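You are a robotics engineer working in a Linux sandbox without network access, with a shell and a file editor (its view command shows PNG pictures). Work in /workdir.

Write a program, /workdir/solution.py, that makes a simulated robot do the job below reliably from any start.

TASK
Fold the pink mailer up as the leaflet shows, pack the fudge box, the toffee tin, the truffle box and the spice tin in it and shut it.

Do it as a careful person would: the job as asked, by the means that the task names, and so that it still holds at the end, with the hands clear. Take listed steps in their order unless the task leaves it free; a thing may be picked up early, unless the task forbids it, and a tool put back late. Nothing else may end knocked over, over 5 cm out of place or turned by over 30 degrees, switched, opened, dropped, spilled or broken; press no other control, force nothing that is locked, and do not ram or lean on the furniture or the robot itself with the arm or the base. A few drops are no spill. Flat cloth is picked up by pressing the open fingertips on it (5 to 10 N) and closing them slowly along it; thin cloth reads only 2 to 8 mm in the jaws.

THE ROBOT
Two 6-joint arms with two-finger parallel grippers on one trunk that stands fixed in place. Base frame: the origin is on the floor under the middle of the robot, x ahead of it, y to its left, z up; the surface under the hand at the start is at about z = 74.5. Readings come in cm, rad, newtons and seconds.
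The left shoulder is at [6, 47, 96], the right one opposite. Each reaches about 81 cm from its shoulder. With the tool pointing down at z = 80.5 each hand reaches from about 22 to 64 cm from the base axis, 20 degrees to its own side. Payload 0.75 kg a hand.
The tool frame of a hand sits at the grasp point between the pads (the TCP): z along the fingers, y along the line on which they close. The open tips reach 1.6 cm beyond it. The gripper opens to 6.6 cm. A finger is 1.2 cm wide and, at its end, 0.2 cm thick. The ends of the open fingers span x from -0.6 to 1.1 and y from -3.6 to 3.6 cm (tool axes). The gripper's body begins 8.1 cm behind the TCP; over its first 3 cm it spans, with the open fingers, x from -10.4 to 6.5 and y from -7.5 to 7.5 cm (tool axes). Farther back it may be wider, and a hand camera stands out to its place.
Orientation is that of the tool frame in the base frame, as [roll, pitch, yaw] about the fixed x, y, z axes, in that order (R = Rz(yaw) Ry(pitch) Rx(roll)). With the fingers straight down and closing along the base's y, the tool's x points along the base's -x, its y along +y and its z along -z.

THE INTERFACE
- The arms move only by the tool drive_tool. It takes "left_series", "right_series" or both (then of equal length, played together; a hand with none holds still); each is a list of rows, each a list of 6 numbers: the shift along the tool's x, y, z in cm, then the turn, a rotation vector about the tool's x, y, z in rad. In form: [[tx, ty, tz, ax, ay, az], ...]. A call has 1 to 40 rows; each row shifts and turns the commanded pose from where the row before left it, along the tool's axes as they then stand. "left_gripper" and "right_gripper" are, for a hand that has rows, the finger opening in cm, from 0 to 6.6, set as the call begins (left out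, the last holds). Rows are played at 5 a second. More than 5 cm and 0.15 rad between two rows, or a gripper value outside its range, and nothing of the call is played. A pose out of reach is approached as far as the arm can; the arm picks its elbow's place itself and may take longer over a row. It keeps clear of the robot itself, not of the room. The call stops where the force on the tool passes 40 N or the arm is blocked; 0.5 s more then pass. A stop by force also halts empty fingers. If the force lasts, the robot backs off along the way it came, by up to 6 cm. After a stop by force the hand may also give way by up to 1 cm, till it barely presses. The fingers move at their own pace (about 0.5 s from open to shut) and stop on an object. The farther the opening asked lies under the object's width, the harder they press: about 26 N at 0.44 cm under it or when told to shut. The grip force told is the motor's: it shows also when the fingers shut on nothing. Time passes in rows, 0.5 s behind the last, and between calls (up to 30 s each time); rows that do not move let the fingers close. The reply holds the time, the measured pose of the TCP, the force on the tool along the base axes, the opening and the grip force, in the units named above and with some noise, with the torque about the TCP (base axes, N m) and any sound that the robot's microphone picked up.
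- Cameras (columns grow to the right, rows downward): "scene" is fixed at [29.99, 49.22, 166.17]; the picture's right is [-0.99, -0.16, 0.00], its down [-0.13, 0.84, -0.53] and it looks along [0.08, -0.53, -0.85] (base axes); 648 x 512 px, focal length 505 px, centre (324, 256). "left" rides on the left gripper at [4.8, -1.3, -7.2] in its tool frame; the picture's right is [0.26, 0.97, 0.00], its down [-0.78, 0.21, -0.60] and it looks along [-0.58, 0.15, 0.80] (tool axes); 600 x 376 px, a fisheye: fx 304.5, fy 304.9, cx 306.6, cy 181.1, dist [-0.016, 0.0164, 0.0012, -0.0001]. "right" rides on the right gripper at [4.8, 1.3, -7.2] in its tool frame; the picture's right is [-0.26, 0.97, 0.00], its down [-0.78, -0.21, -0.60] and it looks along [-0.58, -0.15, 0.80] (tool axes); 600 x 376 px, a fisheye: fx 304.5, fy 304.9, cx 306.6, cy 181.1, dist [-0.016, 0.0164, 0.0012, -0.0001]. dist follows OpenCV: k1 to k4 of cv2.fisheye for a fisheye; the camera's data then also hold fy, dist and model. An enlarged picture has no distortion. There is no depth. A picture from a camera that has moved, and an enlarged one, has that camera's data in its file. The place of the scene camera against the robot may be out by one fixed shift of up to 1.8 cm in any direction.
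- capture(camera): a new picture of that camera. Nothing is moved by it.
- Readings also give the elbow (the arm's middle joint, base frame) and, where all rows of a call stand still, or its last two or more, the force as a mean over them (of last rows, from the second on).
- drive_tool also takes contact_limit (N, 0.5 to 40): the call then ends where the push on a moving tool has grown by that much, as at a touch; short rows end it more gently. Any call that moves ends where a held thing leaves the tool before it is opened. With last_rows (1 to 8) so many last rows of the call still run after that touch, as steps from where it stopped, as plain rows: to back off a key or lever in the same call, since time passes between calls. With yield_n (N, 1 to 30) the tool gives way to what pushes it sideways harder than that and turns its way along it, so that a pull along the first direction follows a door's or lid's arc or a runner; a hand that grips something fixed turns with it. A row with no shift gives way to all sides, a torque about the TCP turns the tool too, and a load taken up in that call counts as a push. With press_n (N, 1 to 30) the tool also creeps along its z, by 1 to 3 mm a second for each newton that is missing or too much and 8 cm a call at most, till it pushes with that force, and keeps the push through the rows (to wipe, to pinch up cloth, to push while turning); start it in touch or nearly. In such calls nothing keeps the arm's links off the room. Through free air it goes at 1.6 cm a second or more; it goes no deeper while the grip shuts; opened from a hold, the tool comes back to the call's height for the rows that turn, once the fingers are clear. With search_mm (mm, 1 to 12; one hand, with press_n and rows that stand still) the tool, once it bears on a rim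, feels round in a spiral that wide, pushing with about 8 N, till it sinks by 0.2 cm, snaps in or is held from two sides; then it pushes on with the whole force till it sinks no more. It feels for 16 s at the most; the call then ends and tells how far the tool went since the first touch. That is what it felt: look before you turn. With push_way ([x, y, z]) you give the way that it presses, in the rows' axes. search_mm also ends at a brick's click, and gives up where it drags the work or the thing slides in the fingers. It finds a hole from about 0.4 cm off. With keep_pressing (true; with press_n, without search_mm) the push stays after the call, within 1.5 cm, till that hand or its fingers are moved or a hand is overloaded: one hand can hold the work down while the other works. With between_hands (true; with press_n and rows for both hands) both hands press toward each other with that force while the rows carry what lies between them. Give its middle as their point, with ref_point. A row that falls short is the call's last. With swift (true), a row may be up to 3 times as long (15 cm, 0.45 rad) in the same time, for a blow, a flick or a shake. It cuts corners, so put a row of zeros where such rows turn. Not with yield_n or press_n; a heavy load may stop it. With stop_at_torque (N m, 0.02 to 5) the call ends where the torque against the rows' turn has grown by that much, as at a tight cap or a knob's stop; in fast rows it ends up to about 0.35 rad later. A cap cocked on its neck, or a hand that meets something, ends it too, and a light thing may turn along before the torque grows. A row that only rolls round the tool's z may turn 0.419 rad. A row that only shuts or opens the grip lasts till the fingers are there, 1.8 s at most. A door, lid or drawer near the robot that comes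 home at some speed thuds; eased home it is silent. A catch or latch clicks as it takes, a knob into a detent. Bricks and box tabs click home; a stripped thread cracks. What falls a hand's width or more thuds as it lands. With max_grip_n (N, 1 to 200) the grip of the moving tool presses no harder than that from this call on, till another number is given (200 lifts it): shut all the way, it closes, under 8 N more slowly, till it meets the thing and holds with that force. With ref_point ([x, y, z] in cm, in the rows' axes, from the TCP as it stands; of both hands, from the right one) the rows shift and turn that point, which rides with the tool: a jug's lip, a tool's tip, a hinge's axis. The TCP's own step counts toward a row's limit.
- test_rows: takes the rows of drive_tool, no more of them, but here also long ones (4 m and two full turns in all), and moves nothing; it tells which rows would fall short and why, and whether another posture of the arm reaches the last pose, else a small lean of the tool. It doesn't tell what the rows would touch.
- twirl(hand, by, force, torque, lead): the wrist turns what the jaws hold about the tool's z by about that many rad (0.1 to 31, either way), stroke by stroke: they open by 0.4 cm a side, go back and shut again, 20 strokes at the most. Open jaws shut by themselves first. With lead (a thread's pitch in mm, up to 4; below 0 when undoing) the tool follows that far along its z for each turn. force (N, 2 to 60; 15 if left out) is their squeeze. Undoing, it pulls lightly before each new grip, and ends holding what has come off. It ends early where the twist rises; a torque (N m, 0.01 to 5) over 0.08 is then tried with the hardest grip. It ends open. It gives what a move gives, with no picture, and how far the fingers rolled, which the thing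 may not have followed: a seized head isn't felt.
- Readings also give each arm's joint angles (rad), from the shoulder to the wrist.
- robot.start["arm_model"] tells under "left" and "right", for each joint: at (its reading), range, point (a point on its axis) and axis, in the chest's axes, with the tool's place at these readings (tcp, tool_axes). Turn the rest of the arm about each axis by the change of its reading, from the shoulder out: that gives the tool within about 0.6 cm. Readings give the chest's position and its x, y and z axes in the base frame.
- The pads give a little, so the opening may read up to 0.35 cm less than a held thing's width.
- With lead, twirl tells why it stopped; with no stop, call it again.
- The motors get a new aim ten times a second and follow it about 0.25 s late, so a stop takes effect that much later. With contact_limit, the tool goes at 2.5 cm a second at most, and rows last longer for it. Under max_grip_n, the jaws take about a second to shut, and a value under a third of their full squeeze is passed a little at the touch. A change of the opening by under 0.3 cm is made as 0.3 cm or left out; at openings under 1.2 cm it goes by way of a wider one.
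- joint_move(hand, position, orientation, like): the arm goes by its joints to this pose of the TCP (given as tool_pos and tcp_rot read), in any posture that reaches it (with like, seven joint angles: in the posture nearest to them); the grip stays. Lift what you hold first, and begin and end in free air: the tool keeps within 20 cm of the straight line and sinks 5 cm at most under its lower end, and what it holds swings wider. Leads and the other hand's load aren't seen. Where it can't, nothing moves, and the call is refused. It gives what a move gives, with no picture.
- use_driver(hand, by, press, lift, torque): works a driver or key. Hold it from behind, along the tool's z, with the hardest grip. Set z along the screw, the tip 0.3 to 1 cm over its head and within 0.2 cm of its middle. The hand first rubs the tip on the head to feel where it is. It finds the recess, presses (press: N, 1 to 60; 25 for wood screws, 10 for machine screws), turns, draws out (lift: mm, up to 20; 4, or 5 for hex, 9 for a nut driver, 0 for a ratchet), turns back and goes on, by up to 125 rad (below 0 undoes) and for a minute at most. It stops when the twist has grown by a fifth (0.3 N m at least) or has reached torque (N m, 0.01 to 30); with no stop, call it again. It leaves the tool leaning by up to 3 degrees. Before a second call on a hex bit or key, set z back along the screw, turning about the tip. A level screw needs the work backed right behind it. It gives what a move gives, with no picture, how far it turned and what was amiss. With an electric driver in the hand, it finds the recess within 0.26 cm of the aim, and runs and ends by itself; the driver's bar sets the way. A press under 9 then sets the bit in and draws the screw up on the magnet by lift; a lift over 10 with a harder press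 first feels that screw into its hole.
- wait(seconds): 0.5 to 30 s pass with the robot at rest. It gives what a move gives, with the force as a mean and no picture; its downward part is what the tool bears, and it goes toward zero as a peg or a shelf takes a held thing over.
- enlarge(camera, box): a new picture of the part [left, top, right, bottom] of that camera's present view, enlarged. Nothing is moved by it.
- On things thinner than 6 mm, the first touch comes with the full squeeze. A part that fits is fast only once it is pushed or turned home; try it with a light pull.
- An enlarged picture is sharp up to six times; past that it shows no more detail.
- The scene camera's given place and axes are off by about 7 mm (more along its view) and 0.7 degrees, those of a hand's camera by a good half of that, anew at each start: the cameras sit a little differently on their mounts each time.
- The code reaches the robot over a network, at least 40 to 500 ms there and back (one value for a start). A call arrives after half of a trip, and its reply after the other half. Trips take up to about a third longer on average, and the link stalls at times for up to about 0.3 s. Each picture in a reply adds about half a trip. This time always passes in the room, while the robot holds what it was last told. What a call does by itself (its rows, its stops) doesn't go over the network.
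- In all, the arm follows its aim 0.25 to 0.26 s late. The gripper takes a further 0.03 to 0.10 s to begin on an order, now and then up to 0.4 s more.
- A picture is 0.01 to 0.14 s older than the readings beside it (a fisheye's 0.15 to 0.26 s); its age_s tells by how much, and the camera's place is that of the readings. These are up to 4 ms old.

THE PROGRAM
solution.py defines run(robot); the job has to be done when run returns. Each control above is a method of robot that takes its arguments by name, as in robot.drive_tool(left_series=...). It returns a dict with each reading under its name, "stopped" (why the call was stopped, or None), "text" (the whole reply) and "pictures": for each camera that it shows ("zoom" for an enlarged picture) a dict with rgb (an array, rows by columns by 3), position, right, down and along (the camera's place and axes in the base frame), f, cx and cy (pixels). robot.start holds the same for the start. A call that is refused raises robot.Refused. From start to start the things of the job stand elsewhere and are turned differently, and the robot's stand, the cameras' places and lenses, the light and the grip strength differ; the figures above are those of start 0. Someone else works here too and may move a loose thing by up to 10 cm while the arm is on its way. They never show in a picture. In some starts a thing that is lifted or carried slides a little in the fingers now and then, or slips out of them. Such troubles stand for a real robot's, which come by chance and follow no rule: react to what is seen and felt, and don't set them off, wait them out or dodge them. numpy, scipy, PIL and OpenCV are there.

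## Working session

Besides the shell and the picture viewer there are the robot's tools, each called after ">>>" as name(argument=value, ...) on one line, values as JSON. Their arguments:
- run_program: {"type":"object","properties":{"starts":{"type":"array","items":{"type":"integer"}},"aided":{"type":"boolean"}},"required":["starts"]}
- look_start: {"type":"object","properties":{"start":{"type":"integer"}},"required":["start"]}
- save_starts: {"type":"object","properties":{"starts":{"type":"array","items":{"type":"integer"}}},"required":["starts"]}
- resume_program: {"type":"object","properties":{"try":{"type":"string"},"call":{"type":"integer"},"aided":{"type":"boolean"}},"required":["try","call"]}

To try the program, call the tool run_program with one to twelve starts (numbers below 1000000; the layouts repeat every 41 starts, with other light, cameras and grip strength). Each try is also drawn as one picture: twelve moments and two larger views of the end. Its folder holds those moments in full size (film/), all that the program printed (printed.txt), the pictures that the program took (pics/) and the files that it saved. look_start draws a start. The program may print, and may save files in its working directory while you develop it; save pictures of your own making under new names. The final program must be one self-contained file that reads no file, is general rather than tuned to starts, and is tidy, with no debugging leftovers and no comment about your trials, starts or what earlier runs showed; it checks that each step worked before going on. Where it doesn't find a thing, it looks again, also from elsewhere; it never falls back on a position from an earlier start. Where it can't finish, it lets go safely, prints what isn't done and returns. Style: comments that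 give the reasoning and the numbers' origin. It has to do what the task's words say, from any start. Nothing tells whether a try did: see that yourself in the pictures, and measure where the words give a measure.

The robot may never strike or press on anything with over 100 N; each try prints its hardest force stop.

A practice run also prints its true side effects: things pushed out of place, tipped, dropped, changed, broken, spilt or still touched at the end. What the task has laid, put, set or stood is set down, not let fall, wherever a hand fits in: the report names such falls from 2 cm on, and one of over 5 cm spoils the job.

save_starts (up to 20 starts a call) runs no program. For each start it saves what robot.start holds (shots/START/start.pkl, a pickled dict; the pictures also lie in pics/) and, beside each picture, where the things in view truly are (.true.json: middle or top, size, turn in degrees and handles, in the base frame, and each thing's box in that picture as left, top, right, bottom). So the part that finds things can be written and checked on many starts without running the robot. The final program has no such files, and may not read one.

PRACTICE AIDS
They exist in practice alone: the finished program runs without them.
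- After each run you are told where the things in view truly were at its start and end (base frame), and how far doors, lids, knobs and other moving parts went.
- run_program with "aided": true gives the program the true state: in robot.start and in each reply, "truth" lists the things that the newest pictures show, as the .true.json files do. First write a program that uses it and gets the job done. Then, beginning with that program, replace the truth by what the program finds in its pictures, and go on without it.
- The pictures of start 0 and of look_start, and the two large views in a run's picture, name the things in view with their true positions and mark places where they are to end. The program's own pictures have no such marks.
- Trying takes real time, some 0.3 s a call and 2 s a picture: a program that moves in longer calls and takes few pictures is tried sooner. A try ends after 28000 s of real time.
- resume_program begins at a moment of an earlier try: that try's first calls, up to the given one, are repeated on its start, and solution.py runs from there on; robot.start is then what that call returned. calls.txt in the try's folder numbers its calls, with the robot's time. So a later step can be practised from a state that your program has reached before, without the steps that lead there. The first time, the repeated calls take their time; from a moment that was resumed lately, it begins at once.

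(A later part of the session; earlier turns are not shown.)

>>> run_program(starts=[3,12,0,7], aided=true)

```text
start 3: the program ran to its end; ended at 604 s after 252 calls; force stops 0; side effects: none; picture: runs/131_start3/film.png
truly, at the start (base frame, cm): pink mailer middle [35.2, 2.4, 74.6], turned -105.0 degrees; fudge box middle [58.0, 47.0, 76.3], turned 155.0 degrees; pink mailer inside top [35.6, 2.3, 74.8], turned -105.0 degrees; toffee tin middle [53.7, 39.1, 76.3], turned 144.0 degrees; truffle box middle [47.5, -36.9, 76.3], turned -50.0 degrees; spice tin middle [54.8, -31.7, 76.3], turned -61.0 degrees; pink mailer left inner wall middle [39.9, 20.4, 74.6], turned to 0.0 degrees (shut 90.0, open 0.0); pink mailer left wall top middle [39.1, 17.3, 74.6], turned to 0.0 degrees (shut 90.0, open 0.0); pink mailer left outer wall middle [38.3, 14.2, 74.6], turned to -0.0 degrees (shut 90.0, open 0.0); pink mailer left back ear middle [46.2, 11.3, 74.6], turned to 0.0 degrees (shut 90.0, open 0.0); pink mailer left front ear middle [30.0, 15.6, 74.6], turned to -0.0 degrees (shut 90.0, open 0.0); pink mailer left lid wing middle [54.3, 8.0, 74.6], turned to 0.0 degrees (shut 90.0, open 0.0); pink mailer right front ear middle [24.1, -6.6, 74.6], turned to -0.0 degrees (shut 90.0, open 0.0); pink mailer right outer wall middle [32.1, -9.5, 74.6], turned to -0.0 degrees (shut 90.0, open 0.0); pink mailer right wall top middle [31.3, -12.6, 74.6], turned to 0.0 degrees (shut 90.0, open 0.0); pink mailer right inner wall middle [30.5, -15.7, 74.6], turned to 0.0 degrees (shut 90.0, open 0.0)
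truly, at the end (base frame, cm): pink mailer middle [37.2, 0.0, 74.6], turned -95.0 degrees; fudge box middle [58.0, 47.0, 76.3], turned 155.0 degrees; pink mailer inside top [37.6, 0.0, 74.8], turned -95.0 degrees; toffee tin middle [53.7, 39.1, 76.3], turned 144.0 degrees; truffle box middle [47.5, -36.9, 76.3], turned -50.0 degrees; spice tin middle [54.8, -31.7, 76.3], turned -61.0 degrees; pink mailer left inner wall middle [38.9, 18.6, 74.7], turned to -0.4 degrees (shut 90.0, open 0.0); pink mailer front wall middle [29.3, 0.8, 76.4], turned to 37.5 degrees (shut 90.0, open 0.0); pink mailer left wall top middle [38.7, 15.5, 74.7], turned to -0.0 degrees (shut 90.0, open 0.0); pink mailer left front ear middle [31.8, 10.1, 78.3], turned to 78.7 degrees (shut 90.0, open 0.0); pink mailer left outer wall middle [38.4, 12.2, 74.7], turned to 0.3 degrees (shut 90.0, open 0.0); pink mailer right front ear middle [30.1, -8.8, 78.3], turned to 80.2 degrees (shut 90.0, open 0.0); pink mailer left back ear middle [44.2, 8.8, 78.3], turned to 80.6 degrees (shut 90.0, open 0.0); pink mailer right outer wall middle [36.1, -12.2, 74.7], turned to 0.1 degrees (shut 90.0, open 0.0); pink mailer back wall middle [45.1, -0.7, 76.6], turned to 40.7 degrees (shut 90.0, open 0.0); pink mailer right back ear middle [42.5, -10.0, 78.3], turned to 77.1 degrees (shut 90.0, open 0.0)
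truly, parts that move: pink mailer left inner wall turns from 90 (shut) to 0 (open) degrees: 0 at the start, -0.7 to 2.4 on the way, -0.4 at the end; pink mailer left wall top turns from 90 (shut) to 0 (open) degrees: 0 at the start, -0.3 to 1.8 on the way, -0 at the end; pink mailer left outer wall turns from 90 (shut) to 0 (open) degrees: -0 at the start, -3 to 0.9 on the way, 0.3 at the end; pink mailer left back ear turns from 90 (shut) to 0 (open) degrees: 0 at the start, -1.2 to 80.9 on the way, 80.6 at the end; pink mailer left front ear turns from 90 (shut) to 0 (open) degrees: -0 at the start, -0 to 79 on the way, 78.7 at the end; pink mailer left lid wing turns from 90 (shut) to 0 (open) degrees: 0 at the start, 0 to 0.6 on the way, 0.6 at the end; pink mailer right front ear turns from 90 (shut) to 0 (open) degrees: -0 at the start, -0 to 80.5 on the way, 80.2 at the end; pink mailer right outer wall turns from 90 (shut) to 0 (open) degrees: -0 at the start, -0 to 0.2 on the way, 0.1 at the end
calibrated 21 37.3 [ 34.9   2.5 -14.6] [35.2,2.4,-15] 
   [ 0.3 -0.3  0.4 -0.8  0.6 -1.1] [ 0.  -0.   0.2] lag [[-2, -11, -7, 0, -1, -9], [3, 24, 5, 1, 6, 5]]
   [-0.2 -0.3  0.4  1.7 -0.5 -3.9] [0.2 0.5 0.1] lag [[-3, -11, -3, 15, -1, -12], [0, 22, 7, 15, 6, -3]]
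scan 4 [-0.5 -0.2] [-0.5 -0.2] [0.3 0.1] [-0.1  0.2]
pry 0 l1.9 l0.5 r1.3 r0.6:  47 t92 [35.3,2.2,-14] RW=6 | 0.66  
pry 1 l1.6 l0.5 r1.3 r0.8:  67 t135 [35.7,1.8,-12] RW=28 | 0.66  VIS RW=21/28
tilt 2 l1.5 l0.6 r1.2:  80 t170 [35.3,2.1,-14] back=49~ RW=-4 | 0.71  
drag 0:  87 t187 [36.7,0.3,-3]  | 0.74  
pry 0 l0.4 l0.2 r0.4 r0.2:  107 t232 [36.8,0.4,-3] RF=26 | 0.62  VIS RF=8/26
tilt 1 l0.4 l0.2 r0.4:  119 t262 [36.8,0.5,-3] front=10 | 0.60  VIS RF=21/27
bend_front_plan 2 l0.7 r0.7:  127 t291 [37.1,0.6,-5] front=46 | 0.75  
fold_ear 0 l0.5:  135 t318 [37.1,0.6,-5] LB=81 | 0.74 [-0.6  0.4 -0.4] 
fold_ear 0 l0.4:  143 t344 [37.2,0.5,-5] front=39 LF=79 | 0.43  
fold_ear 0 r0.5:  151 t372 [37.2,0.7,-5] RB=77 | 0.72 [-0.5  0.2  0.8] 
fold_ear 0 r0.4:  159 t398 [37.2,0.7,-5] RF=80 | 0.11 [15.7  1.8 26.8] VIS RF=24/80
lift_side 0 l0.2:  179 t444 [37.2,0.5,-4]  | 0.65  
 182 t448 [37.2,0.5,-4]  | 0.64  
lift_side 1 l0.2:  202 t494 [37.2,0.3,-5]  | 0.75 [-0.6  0.4  0.3] 
 205 t501 [37.2,0.3,-5]  | 0.71 [-0.5  0.3  0.1] 
lift_side 2 l0.2:  225 t547 [37.2,0.1,-5]  | 0.64  
   anchor left [ -4  48 -60  -6  25 -24] [-2 47 -2  0  2 -3]
 229 t553 [37.2,0.1,-5]  | 0.62  
lift_side 3 l0.2:  249 t598 [37.2,0.0,-5]  | 0.73 [-0.6  0.4 -0.3] 
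 252 t603 [37.2,0.0,-5]  | 0.75 [-0.6  0.4 -0.3] 
ABORT

start 12: the program ran to its end; ended at 835 s after 332 calls; force stops 0; side effects: none; picture: runs/131_start12/film.png
truly, at the start (base frame, cm): pink mailer middle [26.0, 0.0, 74.6], turned -89.0 degrees; fudge box middle [28.1, 47.3, 76.3], turned -178.0 degrees; pink mailer inside top [26.4, 0.0, 74.8], turned -89.0 degrees; toffee tin middle [27.8, 38.3, 76.3], turned 171.0 degrees; truffle box middle [35.9, -30.6, 76.3], turned 111.0 degrees; spice tin middle [27.3, -33.3, 76.3], turned 100.0 degrees; pink mailer right back ear middle [34.6, -11.3, 74.6], turned to 0.0 degrees (shut 90.0, open 0.0); pink mailer right outer wall middle [26.2, -12.3, 74.6], turned to -0.0 degrees (shut 90.0, open 0.0); pink mailer right lid wing middle [43.2, -10.0, 74.6], turned to 0.0 degrees (shut 90.0, open 0.0); pink mailer right wall top middle [26.3, -15.5, 74.6], turned to 0.0 degrees (shut 90.0, open 0.0); pink mailer back wall middle [34.5, 0.2, 74.6], turned to -0.0 degrees (shut 90.0, open 0.0); pink mailer right inner wall middle [26.4, -18.7, 74.6], turned to 0.0 degrees (shut 90.0, open 0.0); pink mailer lid middle [42.9, 0.4, 74.6], turned to -0.0 degrees (shut 90.0, open 0.0); pink mailer right front ear middle [17.8, -11.7, 74.6], turned to -0.0 degrees (shut 90.0, open 0.0); pink mailer front wall middle [17.4, -0.2, 74.6], turned to 0.0 degrees (shut 90.0, open 0.0); pink mailer tuck flap middle [50.9, 0.6, 74.6], turned to -0.0 degrees (shut 90.0, open 0.0)
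truly, at the end (base frame, cm): pink mailer middle [32.1, -1.1, 74.6], turned 91.0 degrees; fudge box middle [28.1, 47.3, 76.3], turned -178.0 degrees; pink mailer inside top [31.7, -1.1, 74.8], turned 91.0 degrees; toffee tin middle [27.8, 38.3, 76.3], turned 171.0 degrees; truffle box middle [35.9, -30.6, 76.3], turned 111.0 degrees; spice tin middle [27.3, -33.3, 76.3], turned 100.0 degrees; pink mailer left inner wall middle [32.4, -11.7, 81.1], turned to 63.6 degrees (shut 90.0, open 0.0); pink mailer left wall top middle [32.4, -14.2, 79.4], turned to 38.7 degrees (shut 90.0, open 0.0); pink mailer left outer wall middle [32.4, -12.3, 76.9], turned to 49.9 degrees (shut 90.0, open 0.0); pink mailer left back ear middle [26.6, -10.8, 78.3], turned to 76.4 degrees (shut 90.0, open 0.0); pink mailer left front ear middle [37.7, -10.4, 78.3], turned to 79.2 degrees (shut 90.0, open 0.0); pink mailer right front ear middle [37.3, 8.3, 78.4], turned to 84.0 degrees (shut 90.0, open 0.0); pink mailer left lid wing middle [19.1, -11.7, 83.2], turned to 0.3 degrees (shut 90.0, open 0.0); pink mailer right inner wall middle [31.9, 12.4, 82.7], turned to 6.7 degrees (shut 90.0, open 0.0); pink mailer front wall middle [39.5, -0.9, 76.9], turned to 52.8 degrees (shut 90.0, open 0.0); pink mailer right wall top middle [31.9, 11.9, 79.6], turned to 22.6 degrees (shut 90.0, open 0.0)
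truly, parts that move: pink mailer right back ear turns from 90 (shut) to 0 (open) degrees: 0 at the start, -1.1 to 104.5 on the way, 84.2 at the end; pink mailer right outer wall turns from 90 (shut) to 0 (open) degrees: -0 at the start, -0.1 to 98.3 on the way, 52.4 at the end; pink mailer right lid wing turns from 90 (shut) to 0 (open) degrees: 0 at the start, 0 to 1.5 on the way, 1.3 at the end; pink mailer right wall top turns from 90 (shut) to 0 (open) degrees: 0 at the start, -0.8 to 30.7 on the way, 22.6 at the end; pink mailer back wall turns from 90 (shut) to 0 (open) degrees: -0 at the start, -0 to 88.2 on the way, 46.8 at the end; pink mailer right inner wall turns from 90 (shut) to 0 (open) degrees: 0 at the start, -0.6 to 18.9 on the way, 6.7 at the end; pink mailer lid turns from 90 (shut) to 0 (open) degrees: -0 at the start, -0.5 to 5 on the way, 3.8 at the end; pink mailer right front ear turns from 90 (shut) to 0 (open) degrees: -0 at the start, -0 to 103.6 on the way, 84 at the end
.6] 
lift_side 1 l1.0:  186 t482 [36.2,2.8,-3] LO=51 | 0.70  
 189 t489 [36.2,2.8,-3] LO=51 | 0.65 [-0.3  0.5  0.1] VIS LT=-4/7 LI=16/5
lift_side 0 r0.3:  209 t537 [36.3,2.9,-3]  | 0.65  
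 212 t547 [36.3,2.9,-3]  | 0.64  
lift_side 1 r0.3:  232 t596 [36.3,3.1,-2]  | 0.69  
 235 t606 [36.3,3.1,-2]  | 0.68  
lift_side 2 r0.2:  255 t652 [36.3,3.1,-2] RI=5 | 0.63 [ 0.1  0.5 -0.8] 
 258 t662 [36.3,3.1,-2] RI=5 | 0.60  
lift_side 3 r1.8:  267 t698 [36.5,3.2,-1] RO=55 RT=23 | 0.61  
 270 t704 [36.5,3.2,-1] RO=55 RT=23 | 0.61  
turn 0:  279 t740 [33.9,-1.2,-175] front=46 back=48 | 0.72  
 285 t760 [25.1,-0.6,-179] LF=87 RT=23 | 0.70 [-0.2  0.5 -0.1] 
     288 follow r[ 1.7 15.   7. ]g0.0 [25.0,-0.6,-179] LO=52 LB=78 LF=87 RT=23
     290 follow r[ 1.6 12.5  7.8]g0.0 [24.9,-0.6,-179] LO=68 LB=83 LF=88 RT=23
     292 follow r[1.4 9.8 8.5]g0.0 [24.9,-0.6,-179] LO=86 LB=89 LF=89 RT=23
     294 carry l[-4.6 -5.3  2.9]g0.2 [23.6,-0.6,-180] LO=86 LB=89 LF=89 RT=23
     296 push l[-5.9 -5.3  2.9]g0.2 [23.4,-0.6,-180] LO=87 LB=89 LF=89 RT=23
     298 push l[-5.6 -5.3  2.9]g0.2 [23.2,-0.6,-180] LO=87 LB=89 LF=89 RT=23
     300 follow r[ 1.8 10.9  7. ]g3.7 [23.2,-0.6,-180] LO=90 LT=11 LB=90 LF=90 RT=23
     302 follow r[1.4 9.3 7. ]g3.6 [23.2,-0.5,-180] LO=90 LT=25 LI=14 LB=90 LF=90 RT=23
     304 follow r[1.3 8.1 6.4]g3.7 [23.2,-0.4,-180] LO=90 LT=49 LI=15 LB=90 LF=90 RT=23
     306 follow r[1.2 7.7 5.4]g3.8 [23.2,-0.4,-180] LO=90 LT=66 LI=28 LB=90 LF=90 RT=23
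     308 follow r[1.1 7.4 4.6]g3.8 [23.2,-0.3,-180] LO=90 LT=65 LI=52 LB=90 LF=90 RT=23
     310 follow r[1.1 7.4 3.5]g3.7 [23.2,-0.3,-180] LO=90 LT=66 LI=69 LB=90 LF=90 RT=23
   NOTE 311 stopped in row 2 (right hand): the held thing left the tool; the comma
     313 follow r[1.1 7.9 3. ]g3.0 [23.2,-0.2,-180] LO=87 LT=67 LI=85 LB=89 LF=89 RO=54 RT=23
     315 follow r[1.3 8.1 0.8]g3.0 [23.2,-0.2,-180] LO=88 LT=71 LI=91 LB=89 LF=89 RO=54 RT=23
   NOTE 316 stopped in row 3 (right hand): the held thing left the tool; the comma
     318 follow r[1.3 8.9 0.8]g1.1 [23.3,-0.3,-180] LO=90 LT=69 LI=111 LB=90 LF=90 RT=23
     320 set_grip r[1.3 8.9 0.9]g0.8 [23.3,-0.5,-180 TILT1] LO=90 LT=70 LI=111 LB=90 LF=90 RT=23
     322 let_go r[1.  9.1 0.8]g4.0 [23.4,-0.4,-180 TILT1] front=90 LO=89 LT=62 LI=104 LB=89 LF=89 RT=23
 325 t816 [23.5,-0.5,-179 TILT1] LO=58 LT=42 LI=68 LB=86 | 0.74 [-0.1  0.6 -0.7] VIS LT=32/42 LB=74/86
turn 0 r0.3:  332 t834 [32.1,-1.1,-179] front=53 back=47 LO=50 LB=76 LF=79 | 0.50  VIS LF=86/79 RF=91/84
ABORT

start 0: the program ran to its end; ended at 829 s after 388 calls; force stops 0; side effects: gift left dust is still touched; picture: runs/131_start0/film.png
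truly, at the start (base frame, cm): pink mailer middle [33.8, -8.0, 74.6], turned -91.0 degrees; fudge box middle [55.5, 30.8, 76.3], turned 78.0 degrees; pink mailer inside top [34.2, -8.0, 74.8], turned -91.0 degrees; toffee tin middle [46.9, 33.2, 76.3], turned 67.0 degrees; truffle box middle [57.4, -50.8, 76.3], turned 63.0 degrees; spice tin middle [49.7, -46.2, 76.3], turned 52.0 degrees; pink mailer right back ear middle [42.1, -19.6, 74.6], turned to 0.0 degrees (shut 90.0, open 0.0); pink mailer right inner wall middle [33.6, -26.7, 74.6], turned to 0.0 degrees (shut 90.0, open 0.0); pink mailer right wall top middle [33.7, -23.5, 74.6], turned to 0.0 degrees (shut 90.0, open 0.0); pink mailer right outer wall middle [33.7, -20.3, 74.6], turned to -0.0 degrees (shut 90.0, open 0.0); pink mailer right lid wing middle [50.8, -18.5, 74.6], turned to 0.0 degrees (shut 90.0, open 0.0); pink mailer left front ear middle [25.5, 3.6, 74.6], turned to -0.0 degrees (shut 90.0, open 0.0); pink mailer left wall top middle [34.0, 7.5, 74.6], turned to 0.0 degrees (shut 90.0, open 0.0); pink mailer left outer wall middle [33.9, 4.2, 74.6], turned to -0.0 degrees (shut 90.0, open 0.0); pink mailer left inner wall middle [34.0, 10.7, 74.6], turned to 0.0 degrees (shut 90.0, open 0.0); pink mailer left back ear middle [42.4, 3.4, 74.6], turned to 0.0 degrees (shut 90.0, open 0.0)
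truly, at the end (base frame, cm): pink mailer middle [32.0, -0.8, 74.9], turned 90.0 degrees; fudge box middle [55.5, 30.8, 76.3], turned 78.0 degrees; pink mailer inside top [31.6, -0.8, 75.0], turned 90.0 degrees; toffee tin middle [46.9, 33.2, 76.3], turned 67.0 degrees; truffle box middle [57.4, -50.8, 76.3], turned 63.0 degrees; spice tin middle [49.7, -46.2, 76.3], turned 52.0 degrees; pink mailer left lid wing middle [18.3, -11.2, 82.5], turned to 0.0 degrees (shut 90.0, open 0.0); pink mailer left back ear middle [25.7, -10.2, 78.3], turned to 80.4 degrees (shut 90.0, open 0.0); pink mailer lid middle [18.3, -0.8, 82.4], turned to 13.3 degrees (shut 90.0, open 0.0); pink mailer left inner wall middle [31.7, -11.0, 81.5], turned to 65.5 degrees (shut 90.0, open 0.0); pink mailer right front ear middle [37.2, 8.5, 78.8], turned to 82.4 degrees (shut 90.0, open 0.0); pink mailer left wall top middle [31.8, -13.6, 80.0], turned to 35.1 degrees (shut 90.0, open 0.0); pink mailer tuck flap middle [13.3, -0.8, 88.7], turned to 0.1 degrees (shut 90.0, open 0.0); pink mailer right inner wall middle [31.7, 13.3, 82.9], turned to 1.1 degrees (shut 90.0, open 0.0); pink mailer left outer wall middle [31.9, -11.9, 77.3], turned to 54.2 degrees (shut 90.0, open 0.0); pink mailer back wall middle [24.1, -0.8, 76.4], turned to 40.2 degrees (shut 90.0, open 0.0)
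truly, parts that move: pink mailer right back ear turns from 90 (shut) to 0 (open) degrees: 0 at the start, 0 to 105.7 on the way, 85.3 at the end; pink mailer right inner wall turns from 90 (shut) to 0 (open) degrees: 0 at the start, -0.7 to 16.5 on the way, 1.1 at the end; pink mailer right wall top turns from 90 (shut) to 0 (open) degrees: 0 at the start, -0.4 to 27.7 on the way, 6.8 at the end; pink mailer right outer wall turns from 90 (shut) to 0 (open) degrees: -0 at the start, -0.2 to 102.6 on the way, 55.8 at the end; pink mailer right lid wing turns from 90 (shut) to 0 (open) degrees: 0 at the start, -17.4 to 50.2 on the way, 0.6 at the end; pink mailer left front ear turns from 90 (shut) to 0 (open) degrees: -0 at the start, -0 to 99.1 on the way, 81.6 at the end; pink mailer left wall top turns from 90 (shut) to 0 (open) degrees: 0 at the start, -0.3 to 64.9 on the way, 35.1 at the end; pink mailer left outer wall turns from 90 (shut) to 0 (open) degrees: -0 at the start, -6.4 to 97.2 on the way, 54.2 at the end
0 t436 [38.6,-1.4,-8] RF=82 | 0.72  
lift_side 0 l0.3:  210 t475 [38.7,-2.8,-7]  | 0.79 [0.  0.5 0.8] 
 213 t480 [38.7,-2.8,-7]  | 0.81 [0.1 0.5 0.9] 
lift_side 1 l0.3:  233 t519 [38.8,-3.1,-7] LT=9 | 0.77 [0.1 0.6 0.4] 
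 236 t524 [38.8,-3.1,-7] LT=9 | 0.77 [0.1 0.5 0.5] 
lift_side 2 l1.6:  245 t552 [39.0,-3.4,-8] LO=55 LT=18 LI=13 | 0.74  
 248 t556 [39.0,-3.4,-8] LO=55 LT=18 LI=13 | 0.75  
lift_side 0 r0.2:  268 t595 [39.1,-3.4,-8]  | 0.74  
 271 t598 [39.1,-3.4,-8]  | 0.75  VIS RT=-9/-0 RI=9/-0
lift_side 1 r0.3:  291 t636 [39.1,-3.3,-8]  | 0.67  
 294 t640 [39.1,-3.3,-8]  | 0.69  
lift_side 2 r0.2:  314 t678 [39.2,-3.3,-7] RT=10 | 0.67  VIS RT=1/10 RI=12/3
lift_side 3 r1.2:  323 t707 [39.2,-3.2,-6] RO=58 | 0.65 [0.1 0.5 1. ] 
 326 t712 [39.2,-3.2,-6] RO=58 | 0.66  VIS RT=-5/7 RI=13/1
turn 0:  336 t746 [34.7,0.6,170] front=49 | 0.71  
 342 t763 [25.0,0.1,180] back=73 LF=88 LW=3 | 0.58  VIS LW=-3/3
     345 follow r[ 1.1 15.   7. ]g0.0 [24.9,0.1,180] LO=50
     347 follow r[ 1.  12.4  7.9]g0.0 [24.9,0.1,180] LO=63
     349 follow r[ 1.2 10.   8.6]g0.0 [24.9,0.1,180] LO=80 LB=86
     351 carry l[-4.3 -4.7  3.2]g0.2 [23.6,0.1,180] LO=80 LB=88
     353 push l[-5.7 -4.8  3.1]g0.2 [23.2,0.1,180] LO=80 LB=89
     355 push l[-5.7 -4.8  3.2]g0.2 [23.2,0.1,180] LO=80 LB=89
     357 follow r[ 1.7 11.2  7.1]g3.7 [23.2,0.1,180] LO=85 LB=89
     359 follow r[1.  9.  7.2]g3.7 [23.2,0.2,180] LO=90 LT=28 LI=16 LB=90
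     361 follow r[0.9 8.1 6.4]g3.8 [23.2,0.3,180] LO=90 LT=42 LI=26 LB=90
     363 follow r[0.9 7.8 5.5]g3.8 [23.2,0.3,180] LO=90 LT=65 LI=30 LB=90
     365 follow r[0.9 7.5 4.4]g3.8 [23.2,0.4,180] LO=90 LT=64 LI=59 LB=90 LW=1
     367 follow r[0.8 7.4 3.6]g3.7 [23.2,0.4,180] LO=90 LT=65 LI=71 LB=90 LW=1
     369 follow r[0.9 7.8 3. ]g3.0 [23.2,0.5,180] LO=90 LT=62 LI=88 LB=90 LW=1 RO=57
     371 follow r[1.  7.8 1. ]g2.8 [23.2,0.5,180] LO=90 LT=64 LI=96 LB=90 RO=57
   NOTE 372 stopped in row 3 (right hand): the held thing left the tool; the comma
     374 follow r[1.5 9.  1.2]g1.2 [23.2,0.4,180 TILT1] LO=90 LT=64 LI=116 LB=90 RO=57
     376 set_grip r[1.6 9.  1.4]g0.8 [23.2,0.3,180 TILT1] LO=90 LT=64 LI=116 LB=90
     378 let_go r[1.6 9.3 1.4]g4.0 [23.2,0.3,180 TILT1] LO=89 LT=56 LI=111 LB=90
 381 t808 [23.4,0.3,181 TILT2] lid=11~ LT=36 LI=68 LB=86 | 0.57 [ 0.1  0.5 -0.1] VIS LI=85/68 LB=81/86
turn 0 r0.3:  388 t828 [32.0,-0.8,180 TILT3] front=54 back=40 LB=80 LF=82 RF=82 | 0.14 [  0.6   1.  -26.9] VIS front=87/54 back=66/40 LB=87/80 LF=90/82 RF=89/82
ABORT

start 7: the program ran to its end; ended at 317 s after 160 calls; force stops 0; side effects: none; picture: runs/131_start7/film.png
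truly, at the start (base frame, cm): pink mailer middle [27.9, -13.7, 74.6], turned -85.0 degrees; fudge box middle [49.9, 16.1, 76.3], turned -15.0 degrees; pink mailer inside top [28.3, -13.7, 74.8], turned -85.0 degrees; toffee tin middle [52.9, 24.6, 76.3], turned -26.0 degrees; truffle box middle [34.6, -45.2, 76.3], turned -108.0 degrees; spice tin middle [42.9, -48.5, 76.3], turned -119.0 degrees; pink mailer right inner wall middle [29.7, -32.3, 74.6], turned to 0.0 degrees (shut 90.0, open 0.0); pink mailer right wall top middle [29.4, -29.1, 74.6], turned to 0.0 degrees (shut 90.0, open 0.0); pink mailer right outer wall middle [29.1, -25.9, 74.6], turned to -0.0 degrees (shut 90.0, open 0.0); pink mailer right back ear middle [37.4, -24.3, 74.6], turned to 0.0 degrees (shut 90.0, open 0.0); pink mailer left back ear middle [35.2, -1.5, 74.6], turned to 0.0 degrees (shut 90.0, open 0.0); pink mailer left wall top middle [26.4, 1.7, 74.6], turned to 0.0 degrees (shut 90.0, open 0.0); pink mailer left inner wall middle [26.1, 4.9, 74.6], turned to 0.0 degrees (shut 90.0, open 0.0); pink mailer left outer wall middle [26.8, -1.5, 74.6], turned to -0.0 degrees (shut 90.0, open 0.0); pink mailer left lid wing middle [43.9, -1.8, 74.6], turned to 0.0 degrees (shut 90.0, open 0.0); pink mailer right front ear middle [20.7, -25.9, 74.6], turned to -0.0 degrees (shut 90.0, open 0.0)
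truly, at the end (base frame, cm): pink mailer middle [36.6, -3.1, 74.6], turned -76.0 degrees; fudge box middle [50.0, 16.0, 76.3], turned -15.0 degrees; pink mailer inside top [37.0, -3.0, 74.8], turned -76.0 degrees; toffee tin middle [52.9, 24.6, 76.3], turned -26.0 degrees; truffle box middle [34.6, -45.2, 76.3], turned -108.0 degrees; spice tin middle [42.9, -48.5, 76.3], turned -119.0 degrees; pink mailer right front ear middle [32.6, -15.8, 77.2], turned to 21.5 degrees (shut 90.0, open 0.0); pink mailer left lid wing middle [48.0, 10.4, 82.0], turned to 0.4 degrees (shut 90.0, open 0.0); pink mailer left back ear middle [40.4, 7.7, 78.3], turned to 77.2 degrees (shut 90.0, open 0.0); pink mailer right wall top middle [40.4, -18.2, 74.7], turned to 0.0 degrees (shut 90.0, open 0.0); pink mailer right outer wall middle [39.6, -15.0, 74.7], turned to 0.0 degrees (shut 90.0, open 0.0); pink mailer lid middle [50.4, 0.3, 81.9], turned to 5.7 degrees (shut 90.0, open 0.0); pink mailer right inner wall middle [41.2, -21.2, 74.7], turned to 0.2 degrees (shut 90.0, open 0.0); pink mailer tuck flap middle [56.1, 1.8, 87.4], turned to 0.1 degrees (shut 90.0, open 0.0); pink mailer back wall middle [44.3, -1.2, 76.4], turned to 37.5 degrees (shut 90.0, open 0.0); pink mailer front wall middle [29.1, -5.0, 76.7], turned to 44.7 degrees (shut 90.0, open 0.0)
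truly, parts that move: pink mailer right inner wall turns from 90 (shut) to 0 (open) degrees: 0 at the start, 0 to 0.2 on the way, 0.2 at the end; pink mailer right wall top turns from 90 (shut) to 0 (open) degrees: 0 at the start, -0.2 to 0 on the way, 0 at the end; pink mailer right outer wall turns from 90 (shut) to 0 (open) degrees: -0 at the start, -0 to 0.1 on the way, 0 at the end; pink mailer right back ear turns from 90 (shut) to 0 (open) degrees: 0 at the start, 0 to 0 on the way, 0 at the end; pink mailer left back ear turns from 90 (shut) to 0 (open) degrees: 0 at the start, -1.3 to 77.3 on the way, 77.2 at the end; pink mailer left wall top turns from 90 (shut) to 0 (open) degrees: 0 at the start, -0.3 to 1.3 on the way, -0 at the end; pink mailer left inner wall turns from 90 (shut) to 0 (open) degrees: 0 at the start, 0 to 1.3 on the way, 0 at the end; pink mailer left outer wall turns from 90 (shut) to 0 (open) degrees: -0 at the start, -0.2 to 1.2 on the way, 0 at the end
calibrated 19 30.2 [ 27.4 -13.9   5.4] [27.9,-13.7,5] 
   [ 0.4  0.2 -0.1 -1.8  1.2  1.9] [-0.4 -0.4  0.3] lag [[0, -15, -3, 1, 0, 0], [2, 18, 6, 1, 7, 9]]
   [ 0.9  0.2 -0.1 -2.4  1.5 -1. ] [-0.4  0.3  0.8] lag [[-1, -11, -5, 2, -3, -4], [2, 19, 5, 3, 6, 3]]
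scan 8 [-0.3 -0.4] [-0.5 -0.1] [-0.6  0. ] [-0.6  0. ]
pry 0 l1.6 l0.7 r1.4 r0.7:  51 t88 [28.0,-13.9,7] RW=21 | 0.77 [-0.5 -0.3 -0.5] 
tilt 1 l1.7 l0.5 r1.5:  64 t118 [26.8,-13.9,3] back=42 lid=7 RW=-4 | 0.75 [-0.5 -0.2  0.1] 
drag 0:  71 t135 [36.4,-1.3,13]  | 0.80  
pry 0 l0.7 l0.2 r0.4 r0.2:  91 t169 [36.4,-1.3,13] RF=23 | 0.80 [-0.5 -0.3 -0.5] 
tilt 1 l0.7 l0.3 r0.4:  103 t195 [36.4,-1.3,13] front=9 | 0.76 [-0.5 -0.2 -0.8] 
bend_front_plan 2 l0.9 r0.6:  111 t220 [37.3,-1.3,18] front=34 | 0.75 [-0.6 -0.2 -0.7] 
bend_front_plan 3 l0.5 r0.4:  119 t242 [37.6,-1.2,16] front=46 | 0.73 [-0.6 -0.2 -0.4] 
fold_ear 0 l1.0:  127 t264 [37.7,-1.6,15] LB=77 | 0.75 [-0.5 -0.3 -0.8] 
   NOTE 131 left hand out of reach, approached as far as the arm can: row 1 (row 1
fold_ear 0 l1.3: Trying again: an arm fell short
   anchor left [-5 -8 -9 -5  4 -1] [-2  2  1  3 -2  0]
   anchor right [  5  55   0 -59 -13  51] [  3  37   2 -12  -7   9]
 140 t284 [36.6,-3.1,14]  | 0.78 [-0.5 -0.3 -0.1] 
   NOTE 141 left hand out of reach, approached as far as the arm can: row 16 (row 
fold_ear 1 l2.2: Trying again: an arm fell short
   NOTE 143 left hand out of reach, approached as far as the arm can: row 1 (row 1
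   anchor left [-3  4  2  0 -1  1] [-3 11  1  3  4 -3]
   anchor right [  4  33 -12  -4  -1   1] [ 2 30  2  0 -3  0]
 150 t300 [36.6,-3.1,14]  | 0.76 [-0.5 -0.3 -0.1] 
   NOTE 151 left hand out of reach, approached as far as the arm can: row 17 (row 
fold_ear 2 l2.2: Trying again: an arm fell short
   NOTE 153 left hand out of reach, approached as far as the arm can: row 1 (row 1
   anchor left [-4  0 11  2 -7  3] [-1  7 10  1 -1  3]
   anchor right [ 7 28 -5  4 -7  2] [ 1 29  0  5 -5 -2]
 160 t317 [36.6,-3.1,14]  | 0.73 [-0.5 -0.3 -0.1] 
ABORT
```

```bash
cd /workdir; for r in 131_start3 131_start12 131_start0 131_start7; do echo $r $(ls -l --time-style=full-iso runs/$r/*.pkl | awk '{print $7}' | sort | sed -n '1p;$p' | cut -c1-8); done; grep -v NOTE runs/131_start12/printed.txt | head -20 | cut -c1-200; echo; grep -v NOTE runs/131_start0/printed.txt | head -24 | cut -c1-200; grep NOTE runs/131_start7/printed.txt | head -3
```

```text
131_start3 18:32:31 18:44:20
131_start12 18:32:27 18:49:43
131_start0 18:32:26 18:50:19
131_start7 18:32:23 18:38:27
calibrated 19 36.2 [26.   0.4  1.2] [26.0,0.0,1] 
   [-0.7  0.6  0.   2.4 -0.7 -3.4] [-0.7  0.1  0.6] lag [[-2, -11, -7, -4, -3, -3], [5, 19, 8, -4, 2, 16]]
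   [-0.3  0.2 -0.6  2.2  0.4  3.4] [ 0.3 -0.3  0.2] lag [[-4, -16, -4, 7, -4, -10], [1, 14, 8, 9, 6, 5]]
scan 4 [0.2 0.3] [0.1 0.4] [0.3 0.4] [0.4 0.4]
pry 0 l1.4 l0.4 r1.3 r0.5:  45 t94 [25.9,0.0,2]  | 0.73 [ 0.1  0.5 -0.7] 
pry 1 l1.4 l0.5 r1.3 r0.7:  65 t139 [25.9,0.0,2] LW=29 | 0.66 [-0.1  0.5 -0.7] 
tilt 2 l1.4 r1.3 r0.5:  78 t175 [24.9,-0.2,4] back=47~ LW=-4 | 0.71 [0.1 0.5 0.1] 
drag 0:  85 t194 [35.3,3.4,1]  | 0.71 [-0.   0.7 -0.3] 
pry 0 l0.5 l0.2 r0.5 r0.2:  105 t239 [35.3,3.4,1] RF=31 | 0.63 [ 0.1  0.5 -0.4] VIS RF=23/31
tilt 1 l0.5 l0.3 r0.5:  117 t269 [35.3,3.5,1] front=9 | 0.69 [ 0.   0.6 -0.3] 
bend_front_plan 2 l0.8 r0.9:  125 t299 [35.6,3.6,-1] front=45 | 0.67 [ 0.1  0.5 -0.4] 
fold_ear 0 l0.5:  133 t327 [35.8,3.6,-2] LB=76 | 0.70  
fold_ear 0 l0.5:  141 t353 [35.9,3.4,-2] front=36 LF=79 | 0.72 [ 0.1  0.6 -0.5] 
fold_ear 0 r0.4:  149 t378 [36.0,3.4,-2] RB=84 | 0.72  
fold_ear 0 r0.4:  157 t403 [36.0,3.4,-2] RF=84 | 0.71  
lift_side 0 l0.2:  177 t448 [36.1,3.1,-2] LT=6 | 0.68 [-0.   0.8 -0.6] 
lift_side 1 l1.0:  186 t482 [36.2,2.8,-3] LO=51 | 0.70  
 189 t489 [36.2,2.8,-3] LO=51 | 0.65 [-0.3  0.5  0.1] VIS LT=-4/7 LI=16/5
lift_side 0 r0.3:  209 t537 [36.3,2.9,-3]  | 0.65  
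 212 t547 [36.3,2.9,-3]  | 0.64  

calibrated 20 33.4 [34.2 -7.7 -0.2] [33.8,-8.0,-1] 
   [ 0.6 -0.   0.1  0.2  0.5 -0.1] [-0.4  0.2  0.7] lag [[-2, -8, -4, -12, 2, 2], [1, 21, 0, -5, 6, 8]]
   [ 2.1 -0.3  0.  -3.1 -2.3 -1. ] [-0.3 -0.3 -0.1] lag [[0, -11, -8, 2, -6, -3], [6, 22, 7, 2, 1, 3]]
scan 4 [-0.2  0.5] [-0.4  0.4] [1.  0.5] [0.3 0.8]
pry 0 l1.1 l0.5 r1.2 r0.7:  46 t82 [33.8,-8.0,-1]  | 0.56  
pry 1 l1.1 l0.6 r1.2 r0.7:  66 t122 [34.1,-7.7,-4] LW=6 | 0.55 [0.3 0.5 0.9] VIS LW=-1/6
pry 2 l1.2 l0.7 r1.2 r0.9:  86 t162 [34.0,-7.8,-5] LW=26 | 0.60 [0.4 0.5 0.5] 
tilt 3 l1.1 r1.2 r0.8:  98 t193 [32.3,-8.1,0] back=35~ lid=15 LW=-4 | 0.66  
tilt 4 l1.0 r1.2:  111 t225 [31.1,-8.1,-4] back=42~ | 0.66  
drag 0:  118 t243 [35.9,-1.3,0]  | 0.77 [0.2 0.5 0.2] 
pry 0 l0.4 l0.2 r0.4 r0.2:  138 t284 [36.0,-1.5,0] LF=17 | 0.69 [0.3 0.5 0.8] 
tilt 1 l0.4 r0.4 r0.3:  150 t313 [36.2,-1.5,1] front=9 LF=23 | 0.66  
bend_front_plan 2 l0.7 r0.6:  158 t337 [37.4,-1.5,-6] front=42 | 0.67  
fold_ear 0 l0.4:  166 t362 [37.5,-1.6,-6] LB=80 | 0.69  
fold_ear 0 l0.4:  174 t386 [37.8,-2.2,-6] front=34 LF=82 | 0.71  
fold_ear 0 r0.5:  182 t412 [37.8,-2.1,-6] RB=85 | 0.75  
fold_ear 0 r0.5:  190 t436 [38.6,-1.4,-8] RF=82 | 0.72  
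lift_side 0 l0.3:  210 t475 [38.7,-2.8,-7]  | 0.79 [0.  0.5 0.8] 
 213 t480 [38.7,-2.8,-7]  | 0.81 [0.1 0.5 0.9] 
lift_side 1 l0.3:  233 t519 [38.8,-3.1,-7] LT=9 | 0.77 [0.1 0.6 0.4] 
 236 t524 [38.8,-3.1,-7] LT=9 | 0.77 [0.1 0.5 0.5] 
lift_side 2 l1.6:  245 t552 [39.0,-3.4,-8] LO=55 LT=18 LI=13 | 0.74  
 248 t556 [39.0,-3.4,-8] LO=55 LT=18 LI=13 | 0.75  
lift_side 0 r0.2:  268 t595 [39.1,-3.4,-8]  | 0.74  
   NOTE 131 left hand out of reach, approached as far as the arm can: row 1 (row 1
   NOTE 141 left hand out of reach, approached as far as the arm can: row 16 (row 
   NOTE 143 left hand out of reach, approached as far as the arm can: row 1 (row 1
```

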